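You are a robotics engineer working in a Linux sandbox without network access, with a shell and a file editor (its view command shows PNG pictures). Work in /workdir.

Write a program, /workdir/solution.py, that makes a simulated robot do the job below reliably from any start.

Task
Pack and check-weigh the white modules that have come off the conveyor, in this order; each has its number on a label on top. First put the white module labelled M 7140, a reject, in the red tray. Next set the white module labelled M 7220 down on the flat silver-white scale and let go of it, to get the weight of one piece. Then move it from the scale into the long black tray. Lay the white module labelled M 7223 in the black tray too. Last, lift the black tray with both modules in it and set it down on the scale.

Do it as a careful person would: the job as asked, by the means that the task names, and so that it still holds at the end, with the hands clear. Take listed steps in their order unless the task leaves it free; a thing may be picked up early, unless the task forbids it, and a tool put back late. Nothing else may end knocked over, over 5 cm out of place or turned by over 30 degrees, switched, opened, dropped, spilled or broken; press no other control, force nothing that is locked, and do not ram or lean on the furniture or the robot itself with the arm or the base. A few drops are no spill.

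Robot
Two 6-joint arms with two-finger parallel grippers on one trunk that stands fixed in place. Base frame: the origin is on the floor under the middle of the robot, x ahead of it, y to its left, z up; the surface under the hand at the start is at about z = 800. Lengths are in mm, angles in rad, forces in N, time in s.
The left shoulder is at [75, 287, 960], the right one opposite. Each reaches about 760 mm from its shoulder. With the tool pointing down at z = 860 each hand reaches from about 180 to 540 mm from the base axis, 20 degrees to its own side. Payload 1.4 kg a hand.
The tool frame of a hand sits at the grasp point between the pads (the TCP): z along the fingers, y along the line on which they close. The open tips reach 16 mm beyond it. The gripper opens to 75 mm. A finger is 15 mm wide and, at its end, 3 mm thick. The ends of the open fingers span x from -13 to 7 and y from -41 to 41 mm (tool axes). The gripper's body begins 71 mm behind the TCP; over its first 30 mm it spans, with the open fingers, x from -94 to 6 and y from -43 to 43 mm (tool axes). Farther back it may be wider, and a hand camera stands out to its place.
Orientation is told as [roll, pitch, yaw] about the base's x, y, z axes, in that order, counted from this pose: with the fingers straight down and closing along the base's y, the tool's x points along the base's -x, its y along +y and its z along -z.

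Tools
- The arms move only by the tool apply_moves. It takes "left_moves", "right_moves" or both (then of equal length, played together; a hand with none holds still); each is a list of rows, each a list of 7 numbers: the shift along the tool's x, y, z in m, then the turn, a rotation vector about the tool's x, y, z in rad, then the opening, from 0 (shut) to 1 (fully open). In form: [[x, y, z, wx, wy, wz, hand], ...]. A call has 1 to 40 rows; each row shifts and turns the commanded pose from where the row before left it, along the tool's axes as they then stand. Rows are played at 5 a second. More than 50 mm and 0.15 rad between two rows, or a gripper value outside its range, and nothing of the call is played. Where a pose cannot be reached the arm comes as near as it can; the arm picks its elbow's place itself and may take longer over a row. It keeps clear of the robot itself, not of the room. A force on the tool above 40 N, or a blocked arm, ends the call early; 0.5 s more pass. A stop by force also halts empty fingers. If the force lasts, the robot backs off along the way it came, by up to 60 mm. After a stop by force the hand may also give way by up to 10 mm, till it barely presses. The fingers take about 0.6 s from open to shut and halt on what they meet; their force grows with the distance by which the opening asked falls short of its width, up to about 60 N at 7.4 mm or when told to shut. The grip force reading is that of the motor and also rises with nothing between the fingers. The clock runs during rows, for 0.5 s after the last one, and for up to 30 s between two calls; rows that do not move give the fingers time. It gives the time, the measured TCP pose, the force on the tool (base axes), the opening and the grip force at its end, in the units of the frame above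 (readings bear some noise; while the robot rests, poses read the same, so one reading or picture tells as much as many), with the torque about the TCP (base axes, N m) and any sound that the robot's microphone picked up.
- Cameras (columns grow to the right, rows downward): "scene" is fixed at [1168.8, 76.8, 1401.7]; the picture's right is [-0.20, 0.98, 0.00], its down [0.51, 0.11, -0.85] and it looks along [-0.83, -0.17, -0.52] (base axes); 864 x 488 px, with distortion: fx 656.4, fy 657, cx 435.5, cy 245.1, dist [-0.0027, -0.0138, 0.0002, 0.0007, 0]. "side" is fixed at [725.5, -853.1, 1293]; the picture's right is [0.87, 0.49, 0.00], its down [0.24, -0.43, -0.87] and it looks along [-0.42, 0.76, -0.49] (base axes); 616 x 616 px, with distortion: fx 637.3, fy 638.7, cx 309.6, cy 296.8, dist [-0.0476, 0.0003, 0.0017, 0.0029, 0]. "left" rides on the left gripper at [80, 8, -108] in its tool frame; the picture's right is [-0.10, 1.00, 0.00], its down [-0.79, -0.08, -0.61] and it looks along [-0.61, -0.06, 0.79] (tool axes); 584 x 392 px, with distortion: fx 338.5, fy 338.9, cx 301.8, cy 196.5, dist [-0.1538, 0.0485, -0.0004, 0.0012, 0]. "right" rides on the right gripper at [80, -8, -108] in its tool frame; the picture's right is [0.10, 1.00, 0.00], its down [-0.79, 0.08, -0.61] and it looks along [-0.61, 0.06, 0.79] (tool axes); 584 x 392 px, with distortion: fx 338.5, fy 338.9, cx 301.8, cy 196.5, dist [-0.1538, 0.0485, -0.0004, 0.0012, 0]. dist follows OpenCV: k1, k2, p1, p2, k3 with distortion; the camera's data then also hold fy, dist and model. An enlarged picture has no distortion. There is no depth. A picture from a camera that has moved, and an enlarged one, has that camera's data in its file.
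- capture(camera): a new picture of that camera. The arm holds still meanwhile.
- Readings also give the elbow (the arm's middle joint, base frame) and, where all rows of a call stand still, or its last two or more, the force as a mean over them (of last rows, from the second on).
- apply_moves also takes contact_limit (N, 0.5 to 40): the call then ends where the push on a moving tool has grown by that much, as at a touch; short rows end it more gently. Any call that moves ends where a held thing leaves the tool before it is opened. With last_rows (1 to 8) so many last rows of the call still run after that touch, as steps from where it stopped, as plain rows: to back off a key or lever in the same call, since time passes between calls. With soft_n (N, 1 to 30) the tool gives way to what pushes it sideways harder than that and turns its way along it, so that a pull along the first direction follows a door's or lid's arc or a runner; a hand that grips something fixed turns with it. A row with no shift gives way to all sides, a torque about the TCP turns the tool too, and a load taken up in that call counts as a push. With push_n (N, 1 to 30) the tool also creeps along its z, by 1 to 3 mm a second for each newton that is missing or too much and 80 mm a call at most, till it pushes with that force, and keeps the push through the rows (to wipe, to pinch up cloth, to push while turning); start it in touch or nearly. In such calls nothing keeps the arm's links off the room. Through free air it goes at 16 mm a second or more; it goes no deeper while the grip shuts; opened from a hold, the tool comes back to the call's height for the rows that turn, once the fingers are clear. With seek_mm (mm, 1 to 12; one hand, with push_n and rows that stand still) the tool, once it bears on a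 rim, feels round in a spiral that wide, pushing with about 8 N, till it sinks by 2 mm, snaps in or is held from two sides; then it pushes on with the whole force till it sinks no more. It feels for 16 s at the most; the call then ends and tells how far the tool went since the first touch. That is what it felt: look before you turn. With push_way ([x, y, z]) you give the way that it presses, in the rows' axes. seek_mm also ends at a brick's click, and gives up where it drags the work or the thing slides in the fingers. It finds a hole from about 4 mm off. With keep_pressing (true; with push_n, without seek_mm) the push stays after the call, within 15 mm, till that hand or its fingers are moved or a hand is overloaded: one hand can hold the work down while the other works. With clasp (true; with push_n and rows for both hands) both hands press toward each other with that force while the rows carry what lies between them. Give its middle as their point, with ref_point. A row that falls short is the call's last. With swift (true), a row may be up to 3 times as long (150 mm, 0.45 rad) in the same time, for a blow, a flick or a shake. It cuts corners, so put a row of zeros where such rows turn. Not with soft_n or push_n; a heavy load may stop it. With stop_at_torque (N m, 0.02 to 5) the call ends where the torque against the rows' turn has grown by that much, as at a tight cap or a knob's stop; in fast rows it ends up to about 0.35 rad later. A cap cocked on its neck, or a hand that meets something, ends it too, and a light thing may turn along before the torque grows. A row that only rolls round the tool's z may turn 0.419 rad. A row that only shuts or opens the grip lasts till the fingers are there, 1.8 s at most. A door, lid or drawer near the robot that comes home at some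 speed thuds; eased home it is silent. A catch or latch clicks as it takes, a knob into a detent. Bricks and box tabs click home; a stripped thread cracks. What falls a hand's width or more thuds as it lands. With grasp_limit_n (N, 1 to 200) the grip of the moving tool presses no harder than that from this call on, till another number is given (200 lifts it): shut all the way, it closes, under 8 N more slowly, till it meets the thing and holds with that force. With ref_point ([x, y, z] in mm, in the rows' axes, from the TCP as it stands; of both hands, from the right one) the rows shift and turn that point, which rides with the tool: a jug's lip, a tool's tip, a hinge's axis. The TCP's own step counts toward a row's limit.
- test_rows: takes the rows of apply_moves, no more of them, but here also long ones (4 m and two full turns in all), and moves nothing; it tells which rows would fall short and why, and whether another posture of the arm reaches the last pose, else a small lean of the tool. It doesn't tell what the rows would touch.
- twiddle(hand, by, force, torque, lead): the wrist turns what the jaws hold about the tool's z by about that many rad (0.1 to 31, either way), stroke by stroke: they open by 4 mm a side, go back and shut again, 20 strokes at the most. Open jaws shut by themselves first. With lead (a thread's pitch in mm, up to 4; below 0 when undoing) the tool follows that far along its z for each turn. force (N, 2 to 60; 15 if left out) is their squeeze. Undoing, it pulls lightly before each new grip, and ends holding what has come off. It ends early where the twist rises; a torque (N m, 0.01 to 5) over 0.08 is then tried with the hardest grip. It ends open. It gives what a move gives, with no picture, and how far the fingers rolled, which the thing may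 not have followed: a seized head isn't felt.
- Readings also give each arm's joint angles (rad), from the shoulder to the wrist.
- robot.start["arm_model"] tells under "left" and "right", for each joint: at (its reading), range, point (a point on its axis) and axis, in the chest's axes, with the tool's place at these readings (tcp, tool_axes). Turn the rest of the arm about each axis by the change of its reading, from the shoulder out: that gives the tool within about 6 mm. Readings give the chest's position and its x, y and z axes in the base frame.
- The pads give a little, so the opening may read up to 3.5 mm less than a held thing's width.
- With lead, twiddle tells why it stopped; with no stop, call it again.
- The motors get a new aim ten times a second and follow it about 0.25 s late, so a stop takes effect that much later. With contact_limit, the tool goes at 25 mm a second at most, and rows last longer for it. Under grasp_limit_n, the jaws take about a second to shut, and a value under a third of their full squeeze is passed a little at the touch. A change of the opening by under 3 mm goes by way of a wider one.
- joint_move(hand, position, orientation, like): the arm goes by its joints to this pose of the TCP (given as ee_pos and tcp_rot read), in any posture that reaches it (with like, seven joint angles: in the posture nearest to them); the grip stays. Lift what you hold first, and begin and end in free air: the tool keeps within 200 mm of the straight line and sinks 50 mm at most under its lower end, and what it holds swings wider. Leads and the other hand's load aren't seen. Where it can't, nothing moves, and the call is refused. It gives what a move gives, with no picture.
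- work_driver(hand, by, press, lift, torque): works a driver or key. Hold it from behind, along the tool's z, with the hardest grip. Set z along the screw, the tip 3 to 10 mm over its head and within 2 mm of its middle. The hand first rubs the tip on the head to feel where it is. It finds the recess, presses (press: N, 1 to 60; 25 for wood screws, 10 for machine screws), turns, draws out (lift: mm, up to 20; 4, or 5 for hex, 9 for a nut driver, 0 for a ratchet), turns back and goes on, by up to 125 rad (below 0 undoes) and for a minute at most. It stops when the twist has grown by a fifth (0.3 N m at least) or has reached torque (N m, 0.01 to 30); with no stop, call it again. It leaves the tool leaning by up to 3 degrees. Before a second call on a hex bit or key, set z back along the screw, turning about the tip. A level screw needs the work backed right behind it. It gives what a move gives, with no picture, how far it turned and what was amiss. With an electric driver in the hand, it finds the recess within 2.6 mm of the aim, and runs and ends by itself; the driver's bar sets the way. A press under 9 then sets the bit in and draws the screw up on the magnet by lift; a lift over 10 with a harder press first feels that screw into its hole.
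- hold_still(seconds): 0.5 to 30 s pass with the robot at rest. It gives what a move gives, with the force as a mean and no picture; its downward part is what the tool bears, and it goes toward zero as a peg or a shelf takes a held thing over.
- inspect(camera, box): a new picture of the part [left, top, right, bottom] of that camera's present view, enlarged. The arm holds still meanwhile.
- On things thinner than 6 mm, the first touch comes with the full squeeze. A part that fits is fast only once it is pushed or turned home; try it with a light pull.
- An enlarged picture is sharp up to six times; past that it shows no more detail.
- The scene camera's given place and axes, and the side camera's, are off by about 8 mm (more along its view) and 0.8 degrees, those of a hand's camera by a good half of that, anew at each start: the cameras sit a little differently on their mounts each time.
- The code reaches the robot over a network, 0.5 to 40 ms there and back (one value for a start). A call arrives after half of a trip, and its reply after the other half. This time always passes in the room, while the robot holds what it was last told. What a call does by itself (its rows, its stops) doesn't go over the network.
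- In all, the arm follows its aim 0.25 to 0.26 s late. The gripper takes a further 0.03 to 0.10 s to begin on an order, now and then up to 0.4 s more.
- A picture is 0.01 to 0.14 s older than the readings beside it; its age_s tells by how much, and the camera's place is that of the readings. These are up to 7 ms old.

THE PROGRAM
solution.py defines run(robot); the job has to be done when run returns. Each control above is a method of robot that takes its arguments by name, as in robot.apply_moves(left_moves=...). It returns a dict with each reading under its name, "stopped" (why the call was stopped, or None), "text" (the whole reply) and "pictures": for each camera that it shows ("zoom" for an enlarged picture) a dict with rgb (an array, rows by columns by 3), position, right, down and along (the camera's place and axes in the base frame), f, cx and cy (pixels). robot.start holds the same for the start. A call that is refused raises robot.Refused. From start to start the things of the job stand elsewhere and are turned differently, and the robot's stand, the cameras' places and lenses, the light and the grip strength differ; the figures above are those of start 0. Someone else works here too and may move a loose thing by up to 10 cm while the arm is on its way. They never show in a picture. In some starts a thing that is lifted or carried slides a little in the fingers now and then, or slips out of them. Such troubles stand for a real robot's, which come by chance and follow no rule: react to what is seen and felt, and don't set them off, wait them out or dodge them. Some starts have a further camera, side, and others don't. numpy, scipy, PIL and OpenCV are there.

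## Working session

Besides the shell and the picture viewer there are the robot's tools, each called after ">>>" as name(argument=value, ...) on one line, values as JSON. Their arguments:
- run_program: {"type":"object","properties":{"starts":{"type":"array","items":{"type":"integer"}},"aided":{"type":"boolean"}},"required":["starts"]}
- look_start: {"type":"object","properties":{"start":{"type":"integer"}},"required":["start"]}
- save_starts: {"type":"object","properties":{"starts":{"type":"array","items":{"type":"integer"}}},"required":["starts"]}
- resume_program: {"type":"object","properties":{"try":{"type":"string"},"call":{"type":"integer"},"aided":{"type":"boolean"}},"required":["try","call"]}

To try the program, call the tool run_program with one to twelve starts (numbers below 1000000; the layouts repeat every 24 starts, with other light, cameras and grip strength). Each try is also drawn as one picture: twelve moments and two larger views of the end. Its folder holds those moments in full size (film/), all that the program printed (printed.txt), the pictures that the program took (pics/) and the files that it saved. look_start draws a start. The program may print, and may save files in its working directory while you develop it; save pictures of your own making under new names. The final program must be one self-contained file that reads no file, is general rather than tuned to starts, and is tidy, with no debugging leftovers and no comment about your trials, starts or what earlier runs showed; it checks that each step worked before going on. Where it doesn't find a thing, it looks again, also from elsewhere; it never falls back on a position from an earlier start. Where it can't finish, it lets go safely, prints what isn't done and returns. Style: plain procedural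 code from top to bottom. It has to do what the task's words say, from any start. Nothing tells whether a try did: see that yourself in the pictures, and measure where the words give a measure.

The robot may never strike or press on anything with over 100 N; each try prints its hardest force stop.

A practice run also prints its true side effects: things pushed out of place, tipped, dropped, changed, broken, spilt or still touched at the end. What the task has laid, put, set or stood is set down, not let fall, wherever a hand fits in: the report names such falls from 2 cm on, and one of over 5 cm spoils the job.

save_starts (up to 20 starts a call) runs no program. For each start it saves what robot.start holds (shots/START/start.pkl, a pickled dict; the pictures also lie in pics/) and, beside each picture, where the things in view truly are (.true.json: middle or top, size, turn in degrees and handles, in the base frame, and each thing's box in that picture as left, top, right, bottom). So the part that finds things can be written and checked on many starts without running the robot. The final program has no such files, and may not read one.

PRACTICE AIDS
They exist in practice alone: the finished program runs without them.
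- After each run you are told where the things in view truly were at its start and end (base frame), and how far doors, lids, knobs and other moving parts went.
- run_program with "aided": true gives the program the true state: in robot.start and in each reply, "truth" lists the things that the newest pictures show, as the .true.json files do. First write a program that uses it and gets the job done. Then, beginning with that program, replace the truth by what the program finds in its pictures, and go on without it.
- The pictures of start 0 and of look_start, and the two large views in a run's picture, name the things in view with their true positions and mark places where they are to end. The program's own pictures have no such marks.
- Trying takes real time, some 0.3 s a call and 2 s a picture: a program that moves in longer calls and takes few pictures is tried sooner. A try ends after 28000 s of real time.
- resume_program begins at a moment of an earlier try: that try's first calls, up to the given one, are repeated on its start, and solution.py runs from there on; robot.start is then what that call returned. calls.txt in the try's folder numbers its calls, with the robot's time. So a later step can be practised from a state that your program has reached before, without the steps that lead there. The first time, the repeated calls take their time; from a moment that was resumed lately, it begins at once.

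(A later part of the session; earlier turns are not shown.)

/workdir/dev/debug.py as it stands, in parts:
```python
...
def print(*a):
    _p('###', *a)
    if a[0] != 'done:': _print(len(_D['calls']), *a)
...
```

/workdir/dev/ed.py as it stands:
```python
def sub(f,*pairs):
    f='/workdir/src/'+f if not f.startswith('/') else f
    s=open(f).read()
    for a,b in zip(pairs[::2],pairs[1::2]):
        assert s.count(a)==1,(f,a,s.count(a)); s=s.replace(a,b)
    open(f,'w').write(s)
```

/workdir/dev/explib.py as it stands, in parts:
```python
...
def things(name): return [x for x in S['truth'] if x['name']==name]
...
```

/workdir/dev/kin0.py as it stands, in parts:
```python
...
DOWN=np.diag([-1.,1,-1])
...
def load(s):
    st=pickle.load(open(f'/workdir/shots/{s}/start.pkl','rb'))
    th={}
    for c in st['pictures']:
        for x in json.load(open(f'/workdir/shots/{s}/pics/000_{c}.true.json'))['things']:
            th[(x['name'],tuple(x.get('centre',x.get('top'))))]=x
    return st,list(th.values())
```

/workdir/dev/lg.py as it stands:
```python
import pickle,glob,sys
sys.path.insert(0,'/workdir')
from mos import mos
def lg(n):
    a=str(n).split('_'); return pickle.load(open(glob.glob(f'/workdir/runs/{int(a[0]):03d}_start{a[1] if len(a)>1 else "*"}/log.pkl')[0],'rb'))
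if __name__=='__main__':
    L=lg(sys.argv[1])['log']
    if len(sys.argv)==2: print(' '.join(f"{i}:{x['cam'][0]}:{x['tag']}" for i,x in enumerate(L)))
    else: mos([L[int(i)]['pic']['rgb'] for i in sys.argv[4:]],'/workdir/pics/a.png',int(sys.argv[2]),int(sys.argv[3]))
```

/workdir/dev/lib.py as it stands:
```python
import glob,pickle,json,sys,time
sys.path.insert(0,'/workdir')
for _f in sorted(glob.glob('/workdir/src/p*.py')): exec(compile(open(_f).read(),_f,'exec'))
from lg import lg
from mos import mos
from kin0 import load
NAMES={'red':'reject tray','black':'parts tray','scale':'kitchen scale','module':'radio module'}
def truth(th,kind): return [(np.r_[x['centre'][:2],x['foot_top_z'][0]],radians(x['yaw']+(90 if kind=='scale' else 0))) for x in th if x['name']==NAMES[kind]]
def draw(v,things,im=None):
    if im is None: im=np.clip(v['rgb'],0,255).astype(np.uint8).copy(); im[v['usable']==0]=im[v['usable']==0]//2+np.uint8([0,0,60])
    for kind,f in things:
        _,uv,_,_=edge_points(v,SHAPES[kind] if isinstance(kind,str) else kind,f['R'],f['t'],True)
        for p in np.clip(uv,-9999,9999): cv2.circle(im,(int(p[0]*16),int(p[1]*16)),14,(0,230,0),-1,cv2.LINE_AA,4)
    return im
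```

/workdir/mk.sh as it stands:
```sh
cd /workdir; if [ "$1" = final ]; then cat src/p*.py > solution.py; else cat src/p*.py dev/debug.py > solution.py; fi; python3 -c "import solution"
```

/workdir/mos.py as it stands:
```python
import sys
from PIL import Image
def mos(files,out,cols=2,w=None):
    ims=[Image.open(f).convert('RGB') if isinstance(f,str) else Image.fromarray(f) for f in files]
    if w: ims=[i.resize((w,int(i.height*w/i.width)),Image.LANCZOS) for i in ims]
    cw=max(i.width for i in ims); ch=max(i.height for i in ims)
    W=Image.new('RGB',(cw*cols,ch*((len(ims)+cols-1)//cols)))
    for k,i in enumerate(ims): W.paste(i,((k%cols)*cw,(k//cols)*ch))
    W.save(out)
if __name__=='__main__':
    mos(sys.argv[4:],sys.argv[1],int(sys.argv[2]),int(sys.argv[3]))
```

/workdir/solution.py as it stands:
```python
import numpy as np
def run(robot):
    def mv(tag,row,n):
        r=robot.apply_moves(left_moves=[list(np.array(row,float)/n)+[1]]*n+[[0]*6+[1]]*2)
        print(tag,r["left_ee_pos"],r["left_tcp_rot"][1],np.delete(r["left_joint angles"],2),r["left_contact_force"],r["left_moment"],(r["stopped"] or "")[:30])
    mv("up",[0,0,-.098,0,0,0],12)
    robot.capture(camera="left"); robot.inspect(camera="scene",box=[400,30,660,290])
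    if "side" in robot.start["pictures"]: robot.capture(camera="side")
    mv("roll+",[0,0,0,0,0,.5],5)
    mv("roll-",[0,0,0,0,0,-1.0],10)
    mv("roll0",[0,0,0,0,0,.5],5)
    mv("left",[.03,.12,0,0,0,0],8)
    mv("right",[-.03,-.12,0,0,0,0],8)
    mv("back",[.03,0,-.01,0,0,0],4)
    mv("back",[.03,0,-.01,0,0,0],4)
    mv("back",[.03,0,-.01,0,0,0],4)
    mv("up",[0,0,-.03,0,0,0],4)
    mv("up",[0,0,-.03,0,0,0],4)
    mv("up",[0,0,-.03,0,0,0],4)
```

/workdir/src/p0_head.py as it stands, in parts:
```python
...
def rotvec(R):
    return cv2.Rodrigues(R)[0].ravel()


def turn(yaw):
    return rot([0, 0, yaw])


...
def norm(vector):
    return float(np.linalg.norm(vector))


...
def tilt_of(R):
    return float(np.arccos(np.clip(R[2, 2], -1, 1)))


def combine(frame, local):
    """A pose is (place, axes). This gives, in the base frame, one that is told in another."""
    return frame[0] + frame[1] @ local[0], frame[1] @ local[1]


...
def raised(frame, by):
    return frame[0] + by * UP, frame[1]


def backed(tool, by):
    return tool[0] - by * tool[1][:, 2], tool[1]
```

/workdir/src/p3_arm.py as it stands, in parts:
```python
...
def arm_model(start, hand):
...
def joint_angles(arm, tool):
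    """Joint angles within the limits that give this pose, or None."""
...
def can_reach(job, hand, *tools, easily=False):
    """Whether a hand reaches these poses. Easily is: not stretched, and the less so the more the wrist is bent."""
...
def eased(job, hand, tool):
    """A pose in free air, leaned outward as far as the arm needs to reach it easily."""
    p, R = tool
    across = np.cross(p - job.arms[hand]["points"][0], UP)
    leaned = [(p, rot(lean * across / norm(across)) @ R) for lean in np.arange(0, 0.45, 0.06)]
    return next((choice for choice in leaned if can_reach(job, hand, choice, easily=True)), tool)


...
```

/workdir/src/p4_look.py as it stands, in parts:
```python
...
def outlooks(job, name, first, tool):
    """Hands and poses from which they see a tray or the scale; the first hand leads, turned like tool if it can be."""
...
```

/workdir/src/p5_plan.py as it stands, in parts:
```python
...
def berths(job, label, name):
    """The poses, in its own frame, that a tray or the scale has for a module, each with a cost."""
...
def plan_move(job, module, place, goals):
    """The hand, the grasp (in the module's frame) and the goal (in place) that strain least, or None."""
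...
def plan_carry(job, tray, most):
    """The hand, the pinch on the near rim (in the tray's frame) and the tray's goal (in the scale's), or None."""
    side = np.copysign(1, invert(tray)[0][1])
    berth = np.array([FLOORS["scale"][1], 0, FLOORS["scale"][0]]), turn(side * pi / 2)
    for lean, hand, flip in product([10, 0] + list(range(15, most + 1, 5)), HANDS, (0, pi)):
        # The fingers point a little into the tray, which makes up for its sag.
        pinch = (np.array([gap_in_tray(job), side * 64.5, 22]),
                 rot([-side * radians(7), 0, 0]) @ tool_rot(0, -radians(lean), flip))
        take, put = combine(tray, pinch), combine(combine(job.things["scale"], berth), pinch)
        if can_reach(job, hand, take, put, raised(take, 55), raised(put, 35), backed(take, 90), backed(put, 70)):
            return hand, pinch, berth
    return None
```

```bash
cd /workdir/dev && cat > t7.py <<'E'
from lib import *
for s in range(24):
    st,th=load(s)
    job=SimpleNamespace(arms={h:arm_model(st,h) for h in HANDS},things={},packed={},level={h:np.eye(3) for h in HANDS},mounts={h:(None,np.array([80.,0,-108])) for h in HANDS})
    ms=sorted(truth(th,'module'),key=lambda a:a[0][1])
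    for n,m in zip((REJECT,SECOND,SAMPLE),ms): job.things[n]=(m[0],turn(m[1]))
    for k in('red','black','scale'):
        t=truth(th,k); job.things[k]=(t[0][0],turn(t[0][1])) if t else (np.array([600,-250 if s==3 else -150,800.]),turn(0))
    o=f"{s:2d}"; t0=time.time()
    for lab,d in((REJECT,'red'),(SAMPLE,'scale'),(SAMPLE,'black'),(SECOND,'black')):
        p=plan_move(job,job.things[lab],job.things[d],berths(job,lab,d))
        put=combine(combine(job.things[d],p[2]),p[1])
        ch=outlooks(job,d,p[0],put)
        b=backed(put,90); e=eased(job,p[0],b)
        o+=f" | {len(ch)}{ch[0][0][0]}{'=' if ch[0][0]==p[0] else '!'}{np.degrees(tilt_of(ch[0][1][1]@DOWN)):2.0f}/{np.degrees(tilt_of(put[1]@DOWN)):2.0f} e{np.degrees(norm(rotvec(b[1].T@e[1]))):2.0f}{'' if can_reach(job,p[0],put,raised(put,50),easily=True) else '*'}"
        job.things[lab]=combine(job.things[d],p[2])
        if d=='black': job.packed[lab]=p[2]
    p=plan_carry(job,job.things['black'],35)
    if p:
        take=combine(job.things['black'],p[1]); put=combine(combine(job.things['scale'],p[2]),p[1])
        o+=f" | {round(np.degrees(np.arcsin(abs(p[1][1][0,2]))))} "+' '.join(str(joint_angles(job.arms[p[0]],x)[2:4].round(2)) for x in (take,raised(take,55),put,raised(put,36)))
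    print(o)
E
python3 t7.py
```

```text
 0 | 3r= 0/ 0 e 0 | 3l= 0/ 0 e 0 | 3l=25/25 e 0 | 3r=25/25 e 0 | 20 [0.72 0.94] [0.4  1.22] [2.15 0.62] [2.07 0.77]
 1 | 2r=15/15 e 0 | 3l= 5/ 5 e 3 | 3l=35/35 e 0 | 3r=25/25 e 0 | 35 [0.86 0.71] [0.66 0.92] [1.94 0.63] [1.87 0.76]
 2 | 2r=15/15 e 0 | 3l= 5/ 5 e 0 | 3l=35/35 e 0 | 3r=30/30 e 0 | 30 [0.74 0.87] [0.48 1.11] [1.88 0.78] [1.8  0.91]
 3 | 2r=25/25 e 0 | 2l=15/15 e 0 | 3l=35/35 e 0 | 3r=35/35 e 0 | 35 [0.75 0.86] [0.51 1.08] [1.58 0.92] [1.51 1.04]
 4 | 3r=25/25 e 0 | 2l=15/15 e 0 | 3l=25/25 e 0 | 3l=40/40 e 0 | 10 [0.86 1.06] [0.62 1.28] [1.5  0.92] [1.42 1.04]
 5 | 3r=10/10 e 0 | 3l=10/10 e 0 | 2l=45/45 e 0 | 2r=40/40 e 0
 6 | 2r= 5/ 5 e 3 | 3l= 5/ 5 e 3 | 3l=35/35 e 0 | 3r=20/20 e 0 | 35 [0.78 0.75] [0.56 0.97] [1.94 0.62] [1.87 0.76]
 7 | 3r=10/10 e 0 | 3l= 0/ 0 e 3 | 3l=15/15 e 0 | 3r=35/35 e 0 | 10 [1.22 0.86] [1.09 1.04] [2.06 0.73] [1.98 0.87]
 8 | 3r=10/10 e 3 | 3l= 5/ 5 e 0 | 2l=35/35 e 0 | 2l=35/35 e 0
 9 | 2r=15/15 e 0 | 3l= 5/ 5 e 3 | 3l=35/35 e 0 | 3r=30/30 e 0 | 35 [0.84 0.77] [0.62 0.99] [1.9  0.74] [1.82 0.88]
10 | 3r= 0/ 0 e 0 | 3l= 0/ 0 e 3 | 2l=30/30 e 0 | 2l=45/45 e 0 | 25 [0.82 0.94] [0.57 1.17] [2.06 0.66] [1.98 0.8 ]
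11 | 3r= 5/ 5 e 3 | 3l= 0/ 0 e 3 | 3l=20/20 e 0 | 3r=25/25 e 0 | 10 [1.09 0.92] [0.95 1.1 ] [2.06 0.68] [1.98 0.82]
12 | 3r=15/15 e 0 | 2l= 5/ 5 e 3 | 3l=25/25 e 0 | 3r=35/35 e 0 | 10 [1.   0.97] [0.82 1.17] [1.89 0.75] [1.81 0.88]
13 | 3r= 0/ 0 e 0 | 3l= 5/ 5 e 3 | 3l=45/45 e 0 | 3r=30/30 e 0
14 | 3r= 5/ 5 e 3 | 2l=15/15 e 0 | 3l=30/30 e 0 | 3r=45/45 e 0 | 20 [0.78 1.01] [0.49 1.26] [1.55 0.93] [1.47 1.05]
15 | 2r= 5/ 5 e 0 | 3l= 0/ 0 e 0 | 3l=30/30 e 0 | 3r=10/10 e 0 | 25 [0.73 0.93] [0.46 1.18] [2.15 0.57] [2.07 0.72]
16 | 2r=15/15 e 0 | 3l= 5/ 5 e 3 | 3l=35/35 e 0 | 3r=25/25 e 0
17 | 3r= 0/ 0 e 3 | 3l= 0/ 0 e 0 | 3l=25/25 e 0 | 3r=25/25 e 0 | 10 [0.8  1.08] [0.53 1.32] [2.14 0.64] [2.06 0.78]
18 | 3r=20/20 e 0 | 2l= 5/ 5 e 3 | 3l=20/20 e 0 | 3l=30/30 e 0 | 10 [1.18 0.89] [1.04 1.08] [1.84 0.78] [1.76 0.92]
19 | 2r=15/15 e 0 | 3l=15/15 e 0 | 3l=40/40 e 0 | 3r=20/20 e 0 | 30 [1.48 0.66] [1.36 0.84] [0.73 0.82] [0.57 0.97]
20 | 2r=15/15 e 0 | 3l= 5/ 5 e 3 | 3l=35/35 e 0 | 3r=25/25 e 0 | 30 [0.79 0.82] [0.53 1.06] [1.93 0.66] [1.85 0.79]
21 | 2r=25/25 e 0 | 2l=15/15 e 0 | 3l=30/30 e 0 | 3l=40/40 e 0
22 | 3r=10/10 e 3 | 3l= 0/ 0 e 0 | 3l=15/15 e 0 | 3r=25/25 e 0 | 10 [1.33 0.81] [1.21 0.99] [2.12 0.68] [2.04 0.82]
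23 | 2r=15/15 e 0 | 3l= 5/ 5 e 3 | 3l=35/35 e 0 | 3r=25/25 e 0 | 35 [0.68 0.95] [0.35 1.22] [1.91 0.71] [1.84 0.84]
```

```bash
cd /workdir/dev && python3 - <<'E'
from ed import sub
sub('p5_plan.py',
'''    for lean, hand, flip in product([10, 0] + list(range(15, most + 1, 5)), HANDS, (0, pi)):
''','''    for easily, lean, hand, flip in product((True, False), [10, 0, *range(15, most + 1, 5)], HANDS, (0, pi)):
''',
'''        if can_reach(job, hand, take, put, raised(take, 55), raised(put, 35), backed(take, 90), backed(put, 70)):
''','''        if (can_reach(job, hand, take, put, raised(take, 55), raised(put, 35), easily=easily)
                and can_reach(job, hand, backed(take, 90), backed(put, 70))):
''')
E
python3 t7.py | cut -d'|' -f1,6; cd ..; sh mk.sh
```

```text
 0 | 25 [0.94 0.77] [0.75 0.97] [2.15 0.63] [2.07 0.78]
 1 | 35 [0.86 0.71] [0.66 0.92] [1.94 0.63] [1.87 0.76]
 2 | 35 [0.9  0.73] [0.71 0.93] [1.86 0.82] [1.78 0.95]
 3 | 35 [0.75 0.86] [0.51 1.08] [1.58 0.92] [1.51 1.04]
 4 | 0 [1.   1.03] [0.83 1.23] [1.39 0.91] [1.31 1.03]
 5 
 6 | 35 [0.78 0.75] [0.56 0.97] [1.94 0.62] [1.87 0.76]
 7 | 10 [1.22 0.86] [1.09 1.04] [2.06 0.73] [1.98 0.87]
 8 
 9 | 35 [0.84 0.77] [0.62 0.99] [1.9  0.74] [1.82 0.88]
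10 | 30 [0.92 0.85] [0.73 1.06] [2.05 0.68] [1.98 0.82]
11 | 10 [1.09 0.92] [0.95 1.1 ] [2.06 0.68] [1.98 0.82]
12 | 10 [1.   0.97] [0.82 1.17] [1.89 0.75] [1.81 0.88]
13 
14 | 25 [0.88 0.93] [0.66 1.15] [1.51 0.98] [1.43 1.1 ]
15 | 30 [0.9  0.79] [0.7 1. ] [2.16 0.57] [2.08 0.71]
16 
17 | 0 [0.98 1.05] [0.8  1.25] [2.14 0.63] [2.06 0.78]
18 | 10 [1.18 0.89] [1.04 1.08] [1.84 0.78] [1.76 0.92]
19 | 35 [1.51 0.62] [1.4 0.8] [0.94 0.64] [0.83 0.77]
20 | 35 [0.94 0.69] [0.76 0.89] [1.93 0.67] [1.86 0.8 ]
21 
22 | 10 [1.33 0.81] [1.21 0.99] [2.12 0.68] [2.04 0.82]
23 | 35 [0.68 0.95] [0.35 1.22] [1.91 0.71] [1.84 0.84]
```

>>> run_program(starts=[26,46,29,32,37,40,45,43,34,38,25,28])

```text
start 26: the program ran to its end; ended at 664 s after 440 calls; force stops 7, the hardest at 40 N; side effects: white part was dropped, not set down; radio module was let fall 7 cm into its place; picture: runs/016_start26/film.png
truly, at the start (base frame, mm): radio module middle [420.0, -273.0, 815.0], turned -5.0 degrees; red reject tray top [564.0, -292.0, 804.0], turned -90.0 degrees; radio module middle [384.0, 103.0, 815.0], turned 90.0 degrees; kitchen scale pan top [498.0, 300.0, 818.0], turned -90.0 degrees; black parts tray top [603.0, -31.0, 804.0], turned 91.0 degrees; radio module middle [447.0, -32.0, 815.0], turned -102.0 degrees; parts tray middle [603.0, -31.0, 811.0], turned 91.0 degrees; kitchen scale tare button middle [394.0, 245.0, 819.0], slid to -0.0 (shut 0.0, open 2.0); kitchen scale middle [480.0, 300.0, 809.0], turned -90.0 degrees; reject tray middle [564.0, -292.0, 812.0], turned -90.0 degrees
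truly, at the end (base frame, mm): radio module middle [560.0, -294.0, 819.0], turned 0.0 degrees; red reject tray top [564.0, -292.0, 804.0], turned -90.0 degrees; radio module middle [500.0, 377.0, 837.0], turned -177.0 degrees; kitchen scale pan top [498.0, 300.0, 818.0], turned -90.0 degrees; black parts tray top [511.0, 297.0, 822.0], turned 93.0 degrees; radio module middle [512.0, 227.0, 837.0], turned -176.0 degrees; parts tray middle [511.0, 297.0, 829.0], turned 93.0 degrees; kitchen scale tare button middle [394.0, 245.0, 819.0], slid to -0.0 (shut 0.0, open 2.0); kitchen scale middle [480.0, 300.0, 809.0], turned -90.0 degrees; reject tray middle [564.0, -292.0, 812.0], turned -90.0 degrees
truly, parts that move: kitchen scale tare button slides from 0 (shut) to 2 (open) mm: -0 at the start, -0 to -0 on the way, -0 at the end; firmware button slides from 0 (shut) to 4 (open) mm: -0 at the start, -0 to -0 on the way, -0 at the end; test button slides from 0 (shut) to 4 (open) mm: -0 at the start, -0 to -0 on the way, -0 at the end; lid a lever turns from -25 (shut) to 25 (open) degrees: 25 at the start, 25 to 25 on the way, 25 at the end; belt start button slides from 0 (shut) to 4 (open) mm: -0 at the start, -0 to -0 on the way, -0 at the end; main switch turns from 0 (shut) to 90 (open) degrees: 90 at the start, 90 to 90 on the way, 90 at the end; belt speed dial turns from 0 (shut) to 180 (open) degrees: 90 at the start, 90 to 90 on the way, 90 at the end; emergency stop button slides from 0 (shut) to 8 (open) mm: 0 at the start, 0 to 0 on the way, 0 at the end
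147 setback: could not set the module down in the black tray
149 while setting down: stopped in row 4 (left hand): the force on the tool passed its limit at 40 N (the readings are from after the stop); the commanded pose is now the measured one
220 setback: cannot find module M 7220
259 setback: stopped in row 2 (left hand): the arm was blocked; the commanded pose is now the measured one
260 while setting down: stopped in row 3 (left hand): the force on the tool passed its limit at 40 N (the readings are from after the stop); the commanded pose is now the measured one
372 setback: stopped in row 2 (left hand): the force on the tool passed its limit at 40 N (the readings are from after the stop); the commanded pose is now the measured one
374 while setting down: stopped in row 4 (left hand): the force on the tool passed its limit at 40 N (the readings are from after the stop); the commanded pose is now the measured one
376 while clearing the hand: stopped in row 4 (left hand): the force on the tool passed its limit at 40 N (the readings are from after the stop); the commanded pose is now the measured one
377 while clearing the hand: stopped in row 5 (left hand): the force on the tool passed its limit at 40 N (the readings are from after the stop); the commanded pose is now the measured one
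440 END t 663.8 cpu 91

start 46: the program ran to its end; ended at 407 s after 249 calls; force stops 0; side effects: none; picture: runs/016_start46/film.png
truly, at the start (base frame, mm): radio module middle [377.0, -190.0, 815.0], turned 120.0 degrees; red reject tray top [535.0, -194.0, 804.0], turned 177.0 degrees; radio module middle [393.0, 149.0, 815.0], turned 5.0 degrees; kitchen scale pan top [448.0, 356.0, 818.0], turned -90.0 degrees; black parts tray top [530.0, 56.0, 804.0], turned -90.0 degrees; radio module middle [390.0, 11.0, 815.0], turned 107.0 degrees; parts tray middle [530.0, 56.0, 811.0], turned -90.0 degrees; kitchen scale tare button middle [344.0, 301.0, 819.0], slid to -0.0 (shut 0.0, open 2.0); kitchen scale middle [430.0, 356.0, 809.0], turned -90.0 degrees; reject tray middle [535.0, -194.0, 812.0], turned 177.0 degrees; belt direction switch middle [628.0, 250.0, 886.0], turned to -25.0 degrees (shut -25.0, open 25.0); belt stop button middle [640.0, 310.0, 868.0], slid to -0.0 (shut 0.0, open 4.0); belt start button middle [640.0, 365.0, 868.0], slid to -0.0 (shut 0.0, open 4.0); shuttle switch middle [703.0, 250.0, 886.0], turned to -25.0 degrees (shut -25.0, open 25.0)
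truly, at the end (base frame, mm): radio module middle [535.0, -195.0, 819.0], turned 177.0 degrees; red reject tray top [535.0, -194.0, 804.0], turned 177.0 degrees; radio module middle [457.0, 442.0, 837.0], turned 0.0 degrees; kitchen scale pan top [448.0, 356.0, 818.0], turned -90.0 degrees; black parts tray top [460.0, 362.0, 822.0], turned -90.0 degrees; radio module middle [451.0, 289.0, 837.0], turned -178.0 degrees; parts tray middle [460.0, 362.0, 829.0], turned -90.0 degrees; kitchen scale tare button middle [344.0, 301.0, 819.0], slid to -0.0 (shut 0.0, open 2.0); kitchen scale middle [430.0, 356.0, 809.0], turned -90.0 degrees; reject tray middle [535.0, -194.0, 812.0], turned 177.0 degrees; belt start button middle [640.0, 365.0, 868.0], slid to -0.0 (shut 0.0, open 4.0); belt direction switch middle [628.0, 250.0, 886.0], turned to -25.0 degrees (shut -25.0, open 25.0); belt stop button middle [640.0, 310.0, 868.0], slid to -0.0 (shut 0.0, open 4.0); main switch middle [645.0, 435.0, 874.0], turned to 90.0 degrees (shut 0.0, open 90.0); firmware button middle [635.0, -445.0, 833.0], slid to -0.0 (shut 0.0, open 4.0)
truly, parts that move: kitchen scale tare button slides from 0 (shut) to 2 (open) mm: -0 at the start, -0 to -0 on the way, -0 at the end; belt direction switch turns from -25 (shut) to 25 (open) degrees: -25 at the start, -25 to -25 on the way, -25 at the end; belt stop button slides from 0 (shut) to 4 (open) mm: -0 at the start, -0 to -0 on the way, -0 at the end; belt start button slides from 0 (shut) to 4 (open) mm: -0 at the start, -0 to -0 on the way, -0 at the end; shuttle switch turns from -25 (shut) to 25 (open) degrees: -25 at the start, -25 to -25 on the way, -25 at the end; firmware button slides from 0 (shut) to 4 (open) mm: -0 at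 the start, -0 to -0 on the way, -0 at the end; emergency stop button slides from 0 (shut) to 8 (open) mm: 0 at the start, 0 to 0 on the way, 0 at the end; main switch turns from 0 (shut) to 90 (open) degrees: 90 at the start, 90 to 90 on the way, 90 at the end
151 setback: the black tray is not in sight
249 END t 406.9 cpu 46

start 29: the program ran to its end; ended at 475 s after 281 calls; force stops 0; side effects: none; picture: runs/016_start29/film.png
truly, at the start (base frame, mm): radio module middle [440.0, -209.0, 815.0], turned -80.0 degrees; red reject tray top [527.0, -367.0, 804.0], turned 16.0 degrees; radio module middle [432.0, 112.0, 815.0], turned 109.0 degrees; kitchen scale pan top [525.0, 280.0, 818.0], turned -90.0 degrees; black parts tray top [643.0, -25.0, 804.0], turned -69.0 degrees; radio module middle [435.0, -18.0, 815.0], turned -100.0 degrees; parts tray middle [643.0, -25.0, 811.0], turned -69.0 degrees; kitchen scale tare button middle [421.0, 225.0, 819.0], slid to -0.0 (shut 0.0, open 2.0); reject tray middle [527.0, -367.0, 812.0], turned 16.0 degrees; kitchen scale middle [507.0, 280.0, 809.0], turned -90.0 degrees
truly, at the end (base frame, mm): radio module middle [527.0, -370.0, 819.0], turned -164.0 degrees; red reject tray top [527.0, -367.0, 804.0], turned 16.0 degrees; radio module middle [522.0, 354.0, 837.0], turned -179.0 degrees; kitchen scale pan top [525.0, 280.0, 818.0], turned -90.0 degrees; black parts tray top [537.0, 278.0, 822.0], turned -89.0 degrees; radio module middle [527.0, 198.0, 837.0], turned -179.0 degrees; parts tray middle [537.0, 278.0, 829.0], turned -89.0 degrees; kitchen scale tare button middle [421.0, 225.0, 819.0], slid to -0.0 (shut 0.0, open 2.0); kitchen scale middle [507.0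, 280.0, 809.0], turned -90.0 degrees; reject tray middle [527.0, -367.0, 812.0], turned 16.0 degrees
truly, parts that move: kitchen scale tare button slides from 0 (shut) to 2 (open) mm: -0 at the start, -0 to -0 on the way, -0 at the end; firmware button slides from 0 (shut) to 4 (open) mm: -0 at the start, -0 to -0 on the way, -0 at the end; test button slides from 0 (shut) to 4 (open) mm: -0 at the start, -0 to -0 on the way, -0 at the end; belt direction switch turns from -25 (shut) to 25 (open) degrees: -25 at the start, -25 to -25 on the way, -25 at the end; belt stop button slides from 0 (shut) to 4 (open) mm: -0 at the start, -0 to -0 on the way, -0 at the end; main switch turns from 0 (shut) to 90 (open) degrees: 90 at the start, 90 to 90 on the way, 90 at the end; shuttle switch turns from -25 (shut) to 25 (open) degrees: -25 at the start, -25 to -25 on the way, -25 at the end; reset button slides from 0 (shut) to 4 (open) mm: -0 at the start, -0 to -0 on the way, -0 at the end
111 setback: stopped in row 14 (left hand): the held thing left the tool; the commanded pose is now the measured one
125 setback: module M 7220 was not where it had been
281 END t 474.7 cpu 60

start 32: the program ran to its end; ended at 373 s after 249 calls; force stops 0; side effects: none; picture: runs/016_start32/film.png
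truly, at the start (base frame, mm): radio module middle [426.0, -179.0, 815.0], turned -29.0 degrees; red reject tray top [538.0, -378.0, 804.0], turned 125.0 degrees; radio module middle [399.0, 118.0, 815.0], turned 177.0 degrees; kitchen scale pan top [498.0, 281.0, 818.0], turned -90.0 degrees; black parts tray top [619.0, 22.0, 804.0], turned -113.0 degrees; radio module middle [413.0, -50.0, 815.0], turned -40.0 degrees; parts tray middle [619.0, 22.0, 811.0], turned -113.0 degrees; kitchen scale tare button middle [394.0, 226.0, 819.0], slid to -0.0 (shut 0.0, open 2.0); kitchen scale middle [480.0, 281.0, 809.0], turned -90.0 degrees; reject tray middle [538.0, -378.0, 812.0], turned 125.0 degrees
truly, at the end (base frame, mm): radio module middle [534.0, -373.0, 819.0], turned -55.0 degrees; red reject tray top [538.0, -378.0, 804.0], turned 125.0 degrees; radio module middle [506.0, 349.0, 837.0], turned -179.0 degrees; kitchen scale pan top [498.0, 281.0, 818.0], turned -90.0 degrees; black parts tray top [501.0, 271.0, 822.0], turned -90.0 degrees; radio module middle [504.0, 197.0, 837.0], turned 1.0 degrees; parts tray middle [501.0, 271.0, 829.0], turned -90.0 degrees; kitchen scale tare button middle [394.0, 226.0, 819.0], slid to -0.0 (shut 0.0, open 2.0); kitchen scale middle [480.0, 281.0, 809.0], turned -90.0 degrees; reject tray middle [538.0, -378.0, 812.0], turned 125.0 degrees; belt direction switch middle [678.0, 300.0, 886.0], turned to -25.0 degrees (shut -25.0, open 25.0)
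truly, parts that move: kitchen scale tare button slides from 0 (shut) to 2 (open) mm: -0 at the start, -0 to -0 on the way, -0 at the end; belt direction switch turns from -25 (shut) to 25 (open) degrees: -25 at the start, -25 to -25 on the way, -25 at the end; firmware button slides from 0 (shut) to 4 (open) mm: -0 at the start, -0 to -0 on the way, -0 at the end; test button slides from 0 (shut) to 4 (open) mm: -0 at the start, -0 to -0 on the way, -0 at the end; lid a lever turns from -25 (shut) to 25 (open) degrees: 25 at the start, 25 to 25 on the way, 25 at the end; belt stop button slides from 0 (shut) to 4 (open) mm: -0 at the start, -0 to -0 on the way, -0 at the end; belt start button slides from 0 (shut) to 4 (open) mm: -0 at the start, -0 to -0 on the way, -0 at the end; main switch turns from 0 (shut) to 90 (open) degrees: 90 at the start, 90 to 90 on the way, 90 at the end
249 END t 373.3 cpu 45

start 37: the program ran to its end; ended at 416 s after 247 calls; force stops 0; side effects: none; picture: runs/016_start37/film.png
truly, at the start (base frame, mm): radio module middle [418.0, -253.0, 815.0], turned 163.0 degrees; red reject tray top [453.0, -412.0, 804.0], turned -156.0 degrees; radio module middle [428.0, 42.0, 815.0], turned 156.0 degrees; kitchen scale pan top [498.0, 230.0, 818.0], turned -90.0 degrees; black parts tray top [634.0, -90.0, 804.0], turned 81.0 degrees; radio module middle [456.0, -115.0, 815.0], turned 95.0 degrees; parts tray middle [634.0, -90.0, 811.0], turned 81.0 degrees; kitchen scale tare button middle [394.0, 175.0, 819.0], slid to -0.0 (shut 0.0, open 2.0); reject tray middle [453.0, -412.0, 812.0], turned -156.0 degrees; kitchen scale middle [480.0, 230.0, 809.0], turned -90.0 degrees; firmware button middle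 [685.0, -445.0, 833.0], slid to -0.0 (shut 0.0, open 4.0)
truly, at the end (base frame, mm): radio module middle [451.0, -413.0, 819.0], turned -156.0 degrees; red reject tray top [453.0, -412.0, 804.0], turned -156.0 degrees; radio module middle [508.0, 309.0, 837.0], turned 178.0 degrees; kitchen scale pan top [498.0, 230.0, 818.0], turned -90.0 degrees; black parts tray top [510.0, 229.0, 822.0], turned 91.0 degrees; radio module middle [510.0, 155.0, 837.0], turned 1.0 degrees; parts tray middle [510.0, 229.0, 829.0], turned 91.0 degrees; reject tray middle [453.0, -412.0, 812.0], turned -156.0 degrees; kitchen scale tare button middle [394.0, 175.0, 819.0], slid to -0.0 (shut 0.0, open 2.0); kitchen scale middle [480.0, 230.0, 809.0], turned -90.0 degrees
truly, parts that move: kitchen scale tare button slides from 0 (shut) to 2 (open) mm: -0 at the start, -0 to -0 on the way, -0 at the end; firmware button slides from 0 (shut) to 4 (open) mm: -0 at the start, -0 to -0 on the way, -0 at the end; test button slides from 0 (shut) to 4 (open) mm: -0 at the start, -0 to -0 on the way, -0 at the end; belt direction switch turns from -25 (shut) to 25 (open) degrees: -25 at the start, -25 to -25 on the way, -25 at the end; belt stop button slides from 0 (shut) to 4 (open) mm: -0 at the start, -0 to -0 on the way, -0 at the end; belt start button slides from 0 (shut) to 4 (open) mm: -0 at the start, -0 to -0 on the way, -0 at the end; shuttle switch turns from -25 (shut) to 25 (open) degrees: -25 at the start, -25 to -25 on the way, -25 at the end; main switch turns from 0 (shut) to 90 (open) degrees: 90 at the start, 90 to 90 on the way, 90 at the end
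247 END t 416.3 cpu 45

start 40: the program ran to its end; ended at 449 s after 267 calls; force stops 0; side effects: none; picture: runs/016_start40/film.png
truly, at the start (base frame, mm): radio module middle [411.0, -259.0, 815.0], turned 164.0 degrees; red reject tray top [557.0, -402.0, 804.0], turned 11.0 degrees; radio module middle [425.0, 29.0, 815.0], turned -77.0 degrees; kitchen scale pan top [498.0, 265.0, 818.0], turned -90.0 degrees; black parts tray top [596.0, -73.0, 804.0], turned -105.0 degrees; radio module middle [425.0, -101.0, 815.0], turned -85.0 degrees; parts tray middle [596.0, -73.0, 811.0], turned -105.0 degrees; kitchen scale tare button middle [394.0, 210.0, 819.0], slid to -0.0 (shut 0.0, open 2.0); reject tray middle [557.0, -402.0, 812.0], turned 11.0 degrees; kitchen scale middle [480.0, 265.0, 809.0], turned -90.0 degrees; firmware button middle [685.0, -395.0, 833.0], slid to -0.0 (shut 0.0, open 4.0)
truly, at the end (base frame, mm): radio module middle [552.0, -404.0, 819.0], turned -169.0 degrees; red reject tray top [557.0, -402.0, 804.0], turned 11.0 degrees; radio module middle [509.0, 329.0, 837.0], turned -1.0 degrees; kitchen scale pan top [498.0, 265.0, 818.0], turned -90.0 degrees; black parts tray top [511.0, 255.0, 822.0], turned -91.0 degrees; radio module middle [502.0, 178.0, 837.0], turned 179.0 degrees; parts tray middle [511.0, 255.0, 829.0], turned -91.0 degrees; kitchen scale tare button middle [394.0, 210.0, 819.0], slid to -0.0 (shut 0.0, open 2.0); kitchen scale middle [480.0, 265.0, 809.0], turned -90.0 degrees; reject tray middle [557.0, -402.0, 812.0], turned 11.0 degrees; belt direction switch middle [678.0, 300.0, 886.0], turned to -25.0 degrees (shut -25.0, open 25.0)
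truly, parts that move: kitchen scale tare button slides from 0 (shut) to 2 (open) mm: -0 at the start, -0 to -0 on the way, -0 at the end; firmware button slides from 0 (shut) to 4 (open) mm: -0 at the start, -0 to -0 on the way, -0 at the end; belt direction switch turns from -25 (shut) to 25 (open) degrees: -25 at the start, -25 to -25 on the way, -25 at the end; test button slides from 0 (shut) to 4 (open) mm: -0 at the start, -0 to -0 on the way, -0 at the end; lid a lever turns from -25 (shut) to 25 (open) degrees: 25 at the start, 25 to 25 on the way, 25 at the end; lid b lever turns from -25 (shut) to 25 (open) degrees: 25 at the start, 25 to 25 on the way, 25 at the end; belt stop button slides from 0 (shut) to 4 (open) mm: -0 at the start, -0 to -0 on the way, -0 at the end; belt start button slides from 0 (shut) to 4 (open) mm: -0 at the start, -0 to -0 on the way, -0 at the end
56 setback: module M 7220 needs another grasp
267 END t 448.6 cpu 50

start 45: the program ran to its end; ended at 392 s after 232 calls; force stops 1, the hardest at 40 N; side effects: none; picture: runs/016_start45/film.png
truly, at the start (base frame, mm): radio module middle [484.0, -90.0, 815.0], turned -96.0 degrees; red reject tray top [593.0, -180.0, 804.0], turned 96.0 degrees; radio module middle [464.0, 206.0, 815.0], turned 105.0 degrees; kitchen scale pan top [548.0, 427.0, 818.0], turned -90.0 degrees; black parts tray top [651.0, 140.0, 804.0], turned 93.0 degrees; radio module middle [501.0, 69.0, 815.0], turned -81.0 degrees; parts tray middle [651.0, 140.0, 811.0], turned 93.0 degrees; kitchen scale tare button middle [444.0, 372.0, 819.0], slid to -0.0 (shut 0.0, open 2.0); kitchen scale middle [530.0, 427.0, 809.0], turned -90.0 degrees; reject tray middle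 [593.0, -180.0, 812.0], turned 96.0 degrees; belt direction switch middle [728.0, 350.0, 886.0], turned to -25.0 degrees (shut -25.0, open 25.0)
truly, at the end (base frame, mm): radio module middle [592.0, -180.0, 819.0], turned -175.0 degrees; red reject tray top [592.0, -180.0, 804.0], turned 96.0 degrees; radio module middle [550.0, 505.0, 837.0], turned -179.0 degrees; kitchen scale pan top [548.0, 427.0, 818.0], turned -90.0 degrees; black parts tray top [555.0, 430.0, 822.0], turned 90.0 degrees; radio module middle [550.0, 351.0, 837.0], turned -1.0 degrees; parts tray middle [555.0, 430.0, 829.0], turned 90.0 degrees; kitchen scale tare button middle [444.0, 372.0, 819.0], slid to -0.0 (shut 0.0, open 2.0); kitchen scale middle [530.0, 427.0, 809.0], turned -90.0 degrees; reject tray middle [592.0, -180.0, 812.0], turned 96.0 degrees
truly, parts that move: kitchen scale tare button slides from 0 (shut) to 2 (open) mm: -0 at the start, -0 to -0 on the way, -0 at the end; belt direction switch turns from -25 (shut) to 25 (open) degrees: -25 at the start, -25 to -25 on the way, -25 at the end; firmware button slides from 0 (shut) to 4 (open) mm: -0 at the start, -0 to -0 on the way, -0 at the end; belt stop button slides from 0 (shut) to 4 (open) mm: -0 at the start, -0 to -0 on the way, -0 at the end; belt start button slides from 0 (shut) to 4 (open) mm: -0 at the start, -0 to -0 on the way, -0 at the end; main switch turns from 0 (shut) to 90 (open) degrees: 90 at the start, 90 to 90 on the way, 90 at the end; shuttle switch turns from -25 (shut) to 25 (open) degrees: -25 at the start, -25 to -25 on the way, -25 at the end; reset button slides from 0 (shut) to 4 (open) mm: -0 at the start, -0 to -0 on the way, -0 at the end
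173 setback: stopped in row 5 (left hand): the force on the tool passed its limit at 40 N (the readings are from after the stop); the commanded pose is now the measured one
232 END t 392.3 cpu 50

start 43: the program ran to its end; ended at 384 s after 230 calls; force stops 0; side effects: none; picture: runs/016_start43/film.png
truly, at the start (base frame, mm): radio module middle [406.0, -417.0, 815.0], turned -66.0 degrees; red reject tray top [556.0, -413.0, 804.0], turned -8.0 degrees; radio module middle [432.0, -20.0, 815.0], turned -157.0 degrees; kitchen scale pan top [498.0, 157.0, 818.0], turned -90.0 degrees; black parts tray top [577.0, -133.0, 804.0], turned -90.0 degrees; radio module middle [432.0, -144.0, 815.0], turned -20.0 degrees; parts tray middle [577.0, -133.0, 811.0], turned -90.0 degrees; kitchen scale tare button middle [394.0, 102.0, 819.0], slid to -0.0 (shut 0.0, open 2.0); kitchen scale middle [480.0, 157.0, 809.0], turned -90.0 degrees; reject tray middle [556.0, -413.0, 812.0], turned -8.0 degrees
truly, at the end (base frame, mm): radio module middle [551.0, -413.0, 819.0], turned -8.0 degrees; red reject tray top [556.0, -413.0, 804.0], turned -8.0 degrees; radio module middle [493.0, 237.0, 837.0], turned 180.0 degrees; kitchen scale pan top [498.0, 157.0, 818.0], turned -90.0 degrees; black parts tray top [504.0, 166.0, 822.0], turned -89.0 degrees; radio module middle [492.0, 81.0, 837.0], turned -1.0 degrees; parts tray middle [504.0, 166.0, 829.0], turned -89.0 degrees; kitchen scale tare button middle [394.0, 102.0, 819.0], slid to -0.0 (shut 0.0, open 2.0); reject tray middle [556.0, -413.0, 812.0], turned -8.0 degrees; kitchen scale middle [480.0, 157.0, 809.0], turned -90.0 degrees
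truly, parts that move: kitchen scale tare button slides from 0 (shut) to 2 (open) mm: -0 at the start, -0 to -0 on the way, -0 at the end; firmware button slides from 0 (shut) to 4 (open) mm: -0 at the start, -0 to -0 on the way, -0 at the end; test button slides from 0 (shut) to 4 (open) mm: -0 at the start, -0 to -0 on the way, -0 at the end; lid a lever turns from -25 (shut) to 25 (open) degrees: 25 at the start, 25 to 25 on the way, 25 at the end; belt direction switch turns from -25 (shut) to 25 (open) degrees: -25 at the start, -25 to -25 on the way, -25 at the end; belt stop button slides from 0 (shut) to 4 (open) mm: -0 at the start, -0 to -0 on the way, -0 at the end; belt start button slides from 0 (shut) to 4 (open) mm: -0 at the start, -0 to -0 on the way, -0 at the end; shuttle switch turns from -25 (shut) to 25 (open) degrees: -25 at the start, -25 to -25 on the way, -25 at the end
230 END t 383.6 cpu 46

start 34: the program ran to its end; ended at 1021 s after 619 calls; force stops 0; side effects: radio module was let fall 4 cm into its place; picture: runs/016_start34/film.png
truly, at the start (base frame, mm): radio module middle [399.0, -170.0, 815.0], turned 0.0 degrees; red reject tray top [462.0, -314.0, 804.0], turned -112.0 degrees; radio module middle [383.0, 150.0, 815.0], turned 107.0 degrees; kitchen scale pan top [467.0, 330.0, 818.0], turned -90.0 degrees; black parts tray top [616.0, 31.0, 804.0], turned 39.0 degrees; radio module middle [414.0, 5.0, 815.0], turned 92.0 degrees; parts tray middle [616.0, 31.0, 811.0], turned 39.0 degrees; kitchen scale tare button middle [363.0, 275.0, 819.0], slid to -0.0 (shut 0.0, open 2.0); kitchen scale middle [449.0, 330.0, 809.0], turned -90.0 degrees; reject tray middle [462.0, -314.0, 812.0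], turned -112.0 degrees; belt direction switch middle [678.0, 300.0, 886.0], turned to -25.0 degrees (shut -25.0, open 25.0)
truly, at the end (base frame, mm): radio module middle [460.0, -314.0, 819.0], turned -23.0 degrees; red reject tray top [462.0, -314.0, 804.0], turned -112.0 degrees; radio module middle [548.0, -29.0, 819.0], turned 138.0 degrees; kitchen scale pan top [467.0, 330.0, 818.0], turned -90.0 degrees; black parts tray top [616.0, 31.0, 804.0], turned 39.0 degrees; radio module middle [668.0, 79.0, 819.0], turned 129.0 degrees; parts tray middle [616.0, 31.0, 811.0], turned 39.0 degrees; kitchen scale tare button middle [363.0, 275.0, 819.0], slid to -0.0 (shut 0.0, open 2.0); kitchen scale middle [449.0, 330.0, 809.0], turned -90.0 degrees; reject tray middle [462.0, -314.0, 812.0], turned -112.0 degrees; belt direction switch middle [678.0, 300.0, 886.0], turned to -25.0 degrees (shut -25.0, open 25.0)
truly, parts that move: kitchen scale tare button slides from 0 (shut) to 2 (open) mm: -0 at the start, -0 to -0 on the way, -0 at the end; belt direction switch turns from -25 (shut) to 25 (open) degrees: -25 at the start, -25 to -25 on the way, -25 at the end; firmware button slides from 0 (shut) to 4 (open) mm: -0 at the start, -0 to -0 on the way, -0 at the end; test button slides from 0 (shut) to 4 (open) mm: -0 at the start, -0 to -0 on the way, -0 at the end; belt stop button slides from 0 (shut) to 4 (open) mm: -0 at the start, -0 to -0 on the way, -0 at the end; belt start button slides from 0 (shut) to 4 (open) mm: -0 at the start, -0 to -0 on the way, -0 at the end; main switch turns from 0 (shut) to 90 (open) degrees: 90 at the start, 90 to 90 on the way, 90 at the end; shuttle switch turns from -25 (shut) to 25 (open) degrees: -25 at the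 start, -25 to -25 on the way, -25 at the end
196 setback: could not set the module down in the black tray
248 setback: module M 7223 needs another grasp
269 setback: module M 7223 was not where it had been
329 setback: could not set the module down in the black tray
392 setback: could not set the module down in the black tray
454 setback: could not set the module down in the black tray
525 setback: the black tray has moved
539 setback: the black tray has moved
553 setback: the black tray has moved
571 setback: the black tray has moved
585 setback: the black tray has moved
600 setback: the black tray has moved
616 setback: the black tray has moved
619 NOT done: set the black tray on the scale
619 END t 1020.8 cpu 135

start 38: the program ran to its end; ended at 385 s after 230 calls; force stops 0; side effects: none; picture: runs/016_start38/film.png
truly, at the start (base frame, mm): radio module middle [476.0, -76.0, 815.0], turned -75.0 degrees; red reject tray top [524.0, -294.0, 804.0], turned -128.0 degrees; radio module middle [505.0, 209.0, 815.0], turned 95.0 degrees; kitchen scale pan top [548.0, 379.0, 818.0], turned -90.0 degrees; black parts tray top [630.0, 79.0, 804.0], turned -90.0 degrees; radio module middle [483.0, 63.0, 815.0], turned -121.0 degrees; parts tray middle [630.0, 79.0, 811.0], turned -90.0 degrees; kitchen scale tare button middle [444.0, 324.0, 819.0], slid to -0.0 (shut 0.0, open 2.0); kitchen scale middle [530.0, 379.0, 809.0], turned -90.0 degrees; reject tray middle [524.0, -294.0, 812.0], turned -128.0 degrees; belt direction switch middle [728.0, 300.0, 886.0], turned to -25.0 degrees (shut -25.0, open 25.0); belt stop button middle [740.0, 360.0, 868.0], slid to -0.0 (shut 0.0, open 4.0)
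truly, at the end (base frame, mm): radio module middle [522.0, -285.0, 819.0], turned 141.0 degrees; red reject tray top [524.0, -294.0, 804.0], turned -129.0 degrees; radio module middle [543.0, 453.0, 837.0], turned -179.0 degrees; kitchen scale pan top [548.0, 379.0, 818.0], turned -90.0 degrees; black parts tray top [554.0, 378.0, 822.0], turned -90.0 degrees; radio module middle [542.0, 302.0, 837.0], turned -178.0 degrees; parts tray middle [554.0, 378.0, 829.0], turned -90.0 degrees; kitchen scale tare button middle [444.0, 324.0, 819.0], slid to -0.0 (shut 0.0, open 2.0); kitchen scale middle [530.0, 379.0, 809.0], turned -90.0 degrees; reject tray middle [524.0, -294.0, 812.0], turned -129.0 degrees
truly, parts that move: kitchen scale tare button slides from 0 (shut) to 2 (open) mm: -0 at the start, -0 to -0 on the way, -0 at the end; belt direction switch turns from -25 (shut) to 25 (open) degrees: -25 at the start, -25 to -25 on the way, -25 at the end; belt stop button slides from 0 (shut) to 4 (open) mm: -0 at the start, -0 to -0 on the way, -0 at the end; firmware button slides from 0 (shut) to 4 (open) mm: -0 at the start, -0 to -0 on the way, -0 at the end; belt start button slides from 0 (shut) to 4 (open) mm: -0 at the start, -0 to -0 on the way, -0 at the end; main switch turns from 0 (shut) to 90 (open) degrees: 90 at the start, 90 to 90 on the way, 90 at the end; shuttle switch turns from -25 (shut) to 25 (open) degrees: -25 at the start, -25 to -25 on the way, -25 at the end; belt speed dial turns from 0 (shut) to 180 (open) degrees: 90 at the start, 90 to 90 on the way, 90 at the end
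230 END t 385.4 cpu 44

start 25: the program ran to its end; ended at 412 s after 247 calls; force stops 0; side effects: none; picture: runs/016_start25/film.png
truly, at the start (base frame, mm): radio module middle [405.0, -381.0, 815.0], turned -69.0 degrees; red reject tray top [552.0, -359.0, 804.0], turned 104.0 degrees; radio module middle [431.0, 47.0, 815.0], turned -107.0 degrees; kitchen scale pan top [498.0, 218.0, 818.0], turned -90.0 degrees; black parts tray top [586.0, -67.0, 804.0], turned 91.0 degrees; radio module middle [438.0, -98.0, 815.0], turned 144.0 degrees; parts tray middle [586.0, -67.0, 811.0], turned 91.0 degrees; kitchen scale tare button middle [394.0, 163.0, 819.0], slid to -0.0 (shut 0.0, open 2.0); kitchen scale middle [480.0, 218.0, 809.0], turned -90.0 degrees; reject tray middle [552.0, -359.0, 812.0], turned 104.0 degrees
truly, at the end (base frame, mm): radio module middle [550.0, -358.0, 819.0], turned 15.0 degrees; red reject tray top [552.0, -359.0, 804.0], turned 104.0 degrees; radio module middle [512.0, 292.0, 837.0], turned 0.0 degrees; kitchen scale pan top [498.0, 218.0, 818.0], turned -90.0 degrees; black parts tray top [514.0, 213.0, 822.0], turned 90.0 degrees; radio module middle [507.0, 140.0, 837.0], turned 180.0 degrees; parts tray middle [514.0, 213.0, 829.0], turned 90.0 degrees; kitchen scale tare button middle [394.0, 163.0, 819.0], slid to -0.0 (shut 0.0, open 2.0); kitchen scale middle [480.0, 218.0, 809.0], turned -90.0 degrees; reject tray middle [552.0, -359.0, 812.0], turned 104.0 degrees; belt direction switch middle [678.0, 300.0, 886.0], turned to -25.0 degrees (shut -25.0, open 25.0)
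truly, parts that move: kitchen scale tare button slides from 0 (shut) to 2 (open) mm: -0 at the start, -0 to -0 on the way, -0 at the end; belt direction switch turns from -25 (shut) to 25 (open) degrees: -25 at the start, -25 to -25 on the way, -25 at the end; firmware button slides from 0 (shut) to 4 (open) mm: -0 at the start, -0 to -0 on the way, -0 at the end; test button slides from 0 (shut) to 4 (open) mm: -0 at the start, -0 to -0 on the way, -0 at the end; belt stop button slides from 0 (shut) to 4 (open) mm: -0 at the start, -0 to -0 on the way, -0 at the end; belt start button slides from 0 (shut) to 4 (open) mm: -0 at the start, -0 to -0 on the way, -0 at the end; shuttle switch turns from -25 (shut) to 25 (open) degrees: -25 at the start, -25 to -25 on the way, -25 at the end; main switch turns from 0 (shut) to 90 (open) degrees: 90 at the start, 90 to 90 on the way, 90 at the end
247 END t 411.8 cpu 43

start 28: the program ran to its end; ended at 337 s after 211 calls; force stops 0; side effects: none; picture: runs/016_start28/film.png
truly, at the start (base frame, mm): radio module middle [436.0, -144.0, 815.0], turned -114.0 degrees; red reject tray top [632.0, -96.0, 804.0], turned -91.0 degrees; radio module middle [463.0, 213.0, 815.0], turned -104.0 degrees; kitchen scale pan top [548.0, 443.0, 818.0], turned -90.0 degrees; black parts tray top [630.0, 143.0, 804.0], turned -90.0 degrees; radio module middle [480.0, 93.0, 815.0], turned 0.0 degrees; parts tray middle [630.0, 143.0, 811.0], turned -90.0 degrees; kitchen scale tare button middle [444.0, 388.0, 819.0], slid to -0.0 (shut 0.0, open 2.0); kitchen scale middle [530.0, 443.0, 809.0], turned -90.0 degrees; belt direction switch middle [728.0, 350.0, 886.0], turned to -25.0 degrees (shut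 -25.0, open 25.0)
truly, at the end (base frame, mm): radio module middle [627.0, -90.0, 819.0], turned 177.0 degrees; red reject tray top [632.0, -96.0, 804.0], turned -91.0 degrees; radio module middle [542.0, 527.0, 837.0], turned -179.0 degrees; kitchen scale pan top [548.0, 443.0, 818.0], turned -90.0 degrees; black parts tray top [556.0, 453.0, 822.0], turned -89.0 degrees; radio module middle [550.0, 369.0, 837.0], turned 2.0 degrees; parts tray middle [556.0, 453.0, 829.0], turned -89.0 degrees; kitchen scale tare button middle [444.0, 388.0, 819.0], slid to -0.0 (shut 0.0, open 2.0); kitchen scale middle [530.0, 443.0, 809.0], turned -90.0 degrees
truly, parts that move: kitchen scale tare button slides from 0 (shut) to 2 (open) mm: -0 at the start, -0 to -0 on the way, -0 at the end; belt direction switch turns from -25 (shut) to 25 (open) degrees: -25 at the start, -25 to -25 on the way, -25 at the end; firmware button slides from 0 (shut) to 4 (open) mm: -0 at the start, -0 to -0 on the way, -0 at the end; belt start button slides from 0 (shut) to 4 (open) mm: -0 at the start, -0 to -0 on the way, -0 at the end; belt stop button slides from 0 (shut) to 4 (open) mm: -0 at the start, -0 to -0 on the way, -0 at the end; main switch turns from 0 (shut) to 90 (open) degrees: 90 at the start, 90 to 90 on the way, 90 at the end; belt speed dial turns from 0 (shut) to 180 (open) degrees: 90 at the start, 90 to 90 on the way, 90 at the end; reset button slides from 0 (shut) to 4 (open) mm: -0 at the start, -0 to -0 on the way, -0 at the end
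211 END t 336.8 cpu 43
```

```bash
cd /workdir/dev; cat tr.sh; cat vw.py; sh tr.sh 016_start26 95 265 | cut -c1-190
```

```text
# tr.sh RUN_START from to
f=$(printf "/workdir/runs/%03d_start%s/trace.txt" ${1%_*} ${1#*_}); awk -v a=$2 -v b=$3 '{n=substr($1,2)+0; if(n>=a&&n<=b) print}' $f | sed 's/ t=[0-9]*//' | cut -c1-120
import pickle,glob,sys,cv2,numpy as np
sys.path.insert(0,'/workdir')
from mos import mos
a=sys.argv[1].split('_'); D=pickle.load(open(glob.glob(f'/workdir/runs/{int(a[0]):03d}_start{a[1]}/log.pkl')[0],'rb'))
sel=sys.argv[4:]; ims=[cv2.imdecode(np.frombuffer(j,np.uint8),1)[...,::-1] for n,k,r,j in D['views'] if str(n) in sel or k in sel or f'{n}{k[0]}' in sel]
for s in sel:
    if s[0]=='p': ims+=[cv2.imdecode(np.frombuffer(v['rgb'],np.uint8),1) for v in D['calls'][int(s[1:])-1][2]['pictures'].values()]
mos(ims,'/workdir/pics/a.png',int(sys.argv[2]),int(sys.argv[3]))awk: fatal: cannot open file `/workdir/runs/014_startstart26/trace.txt' for reading: No such file or directory
```

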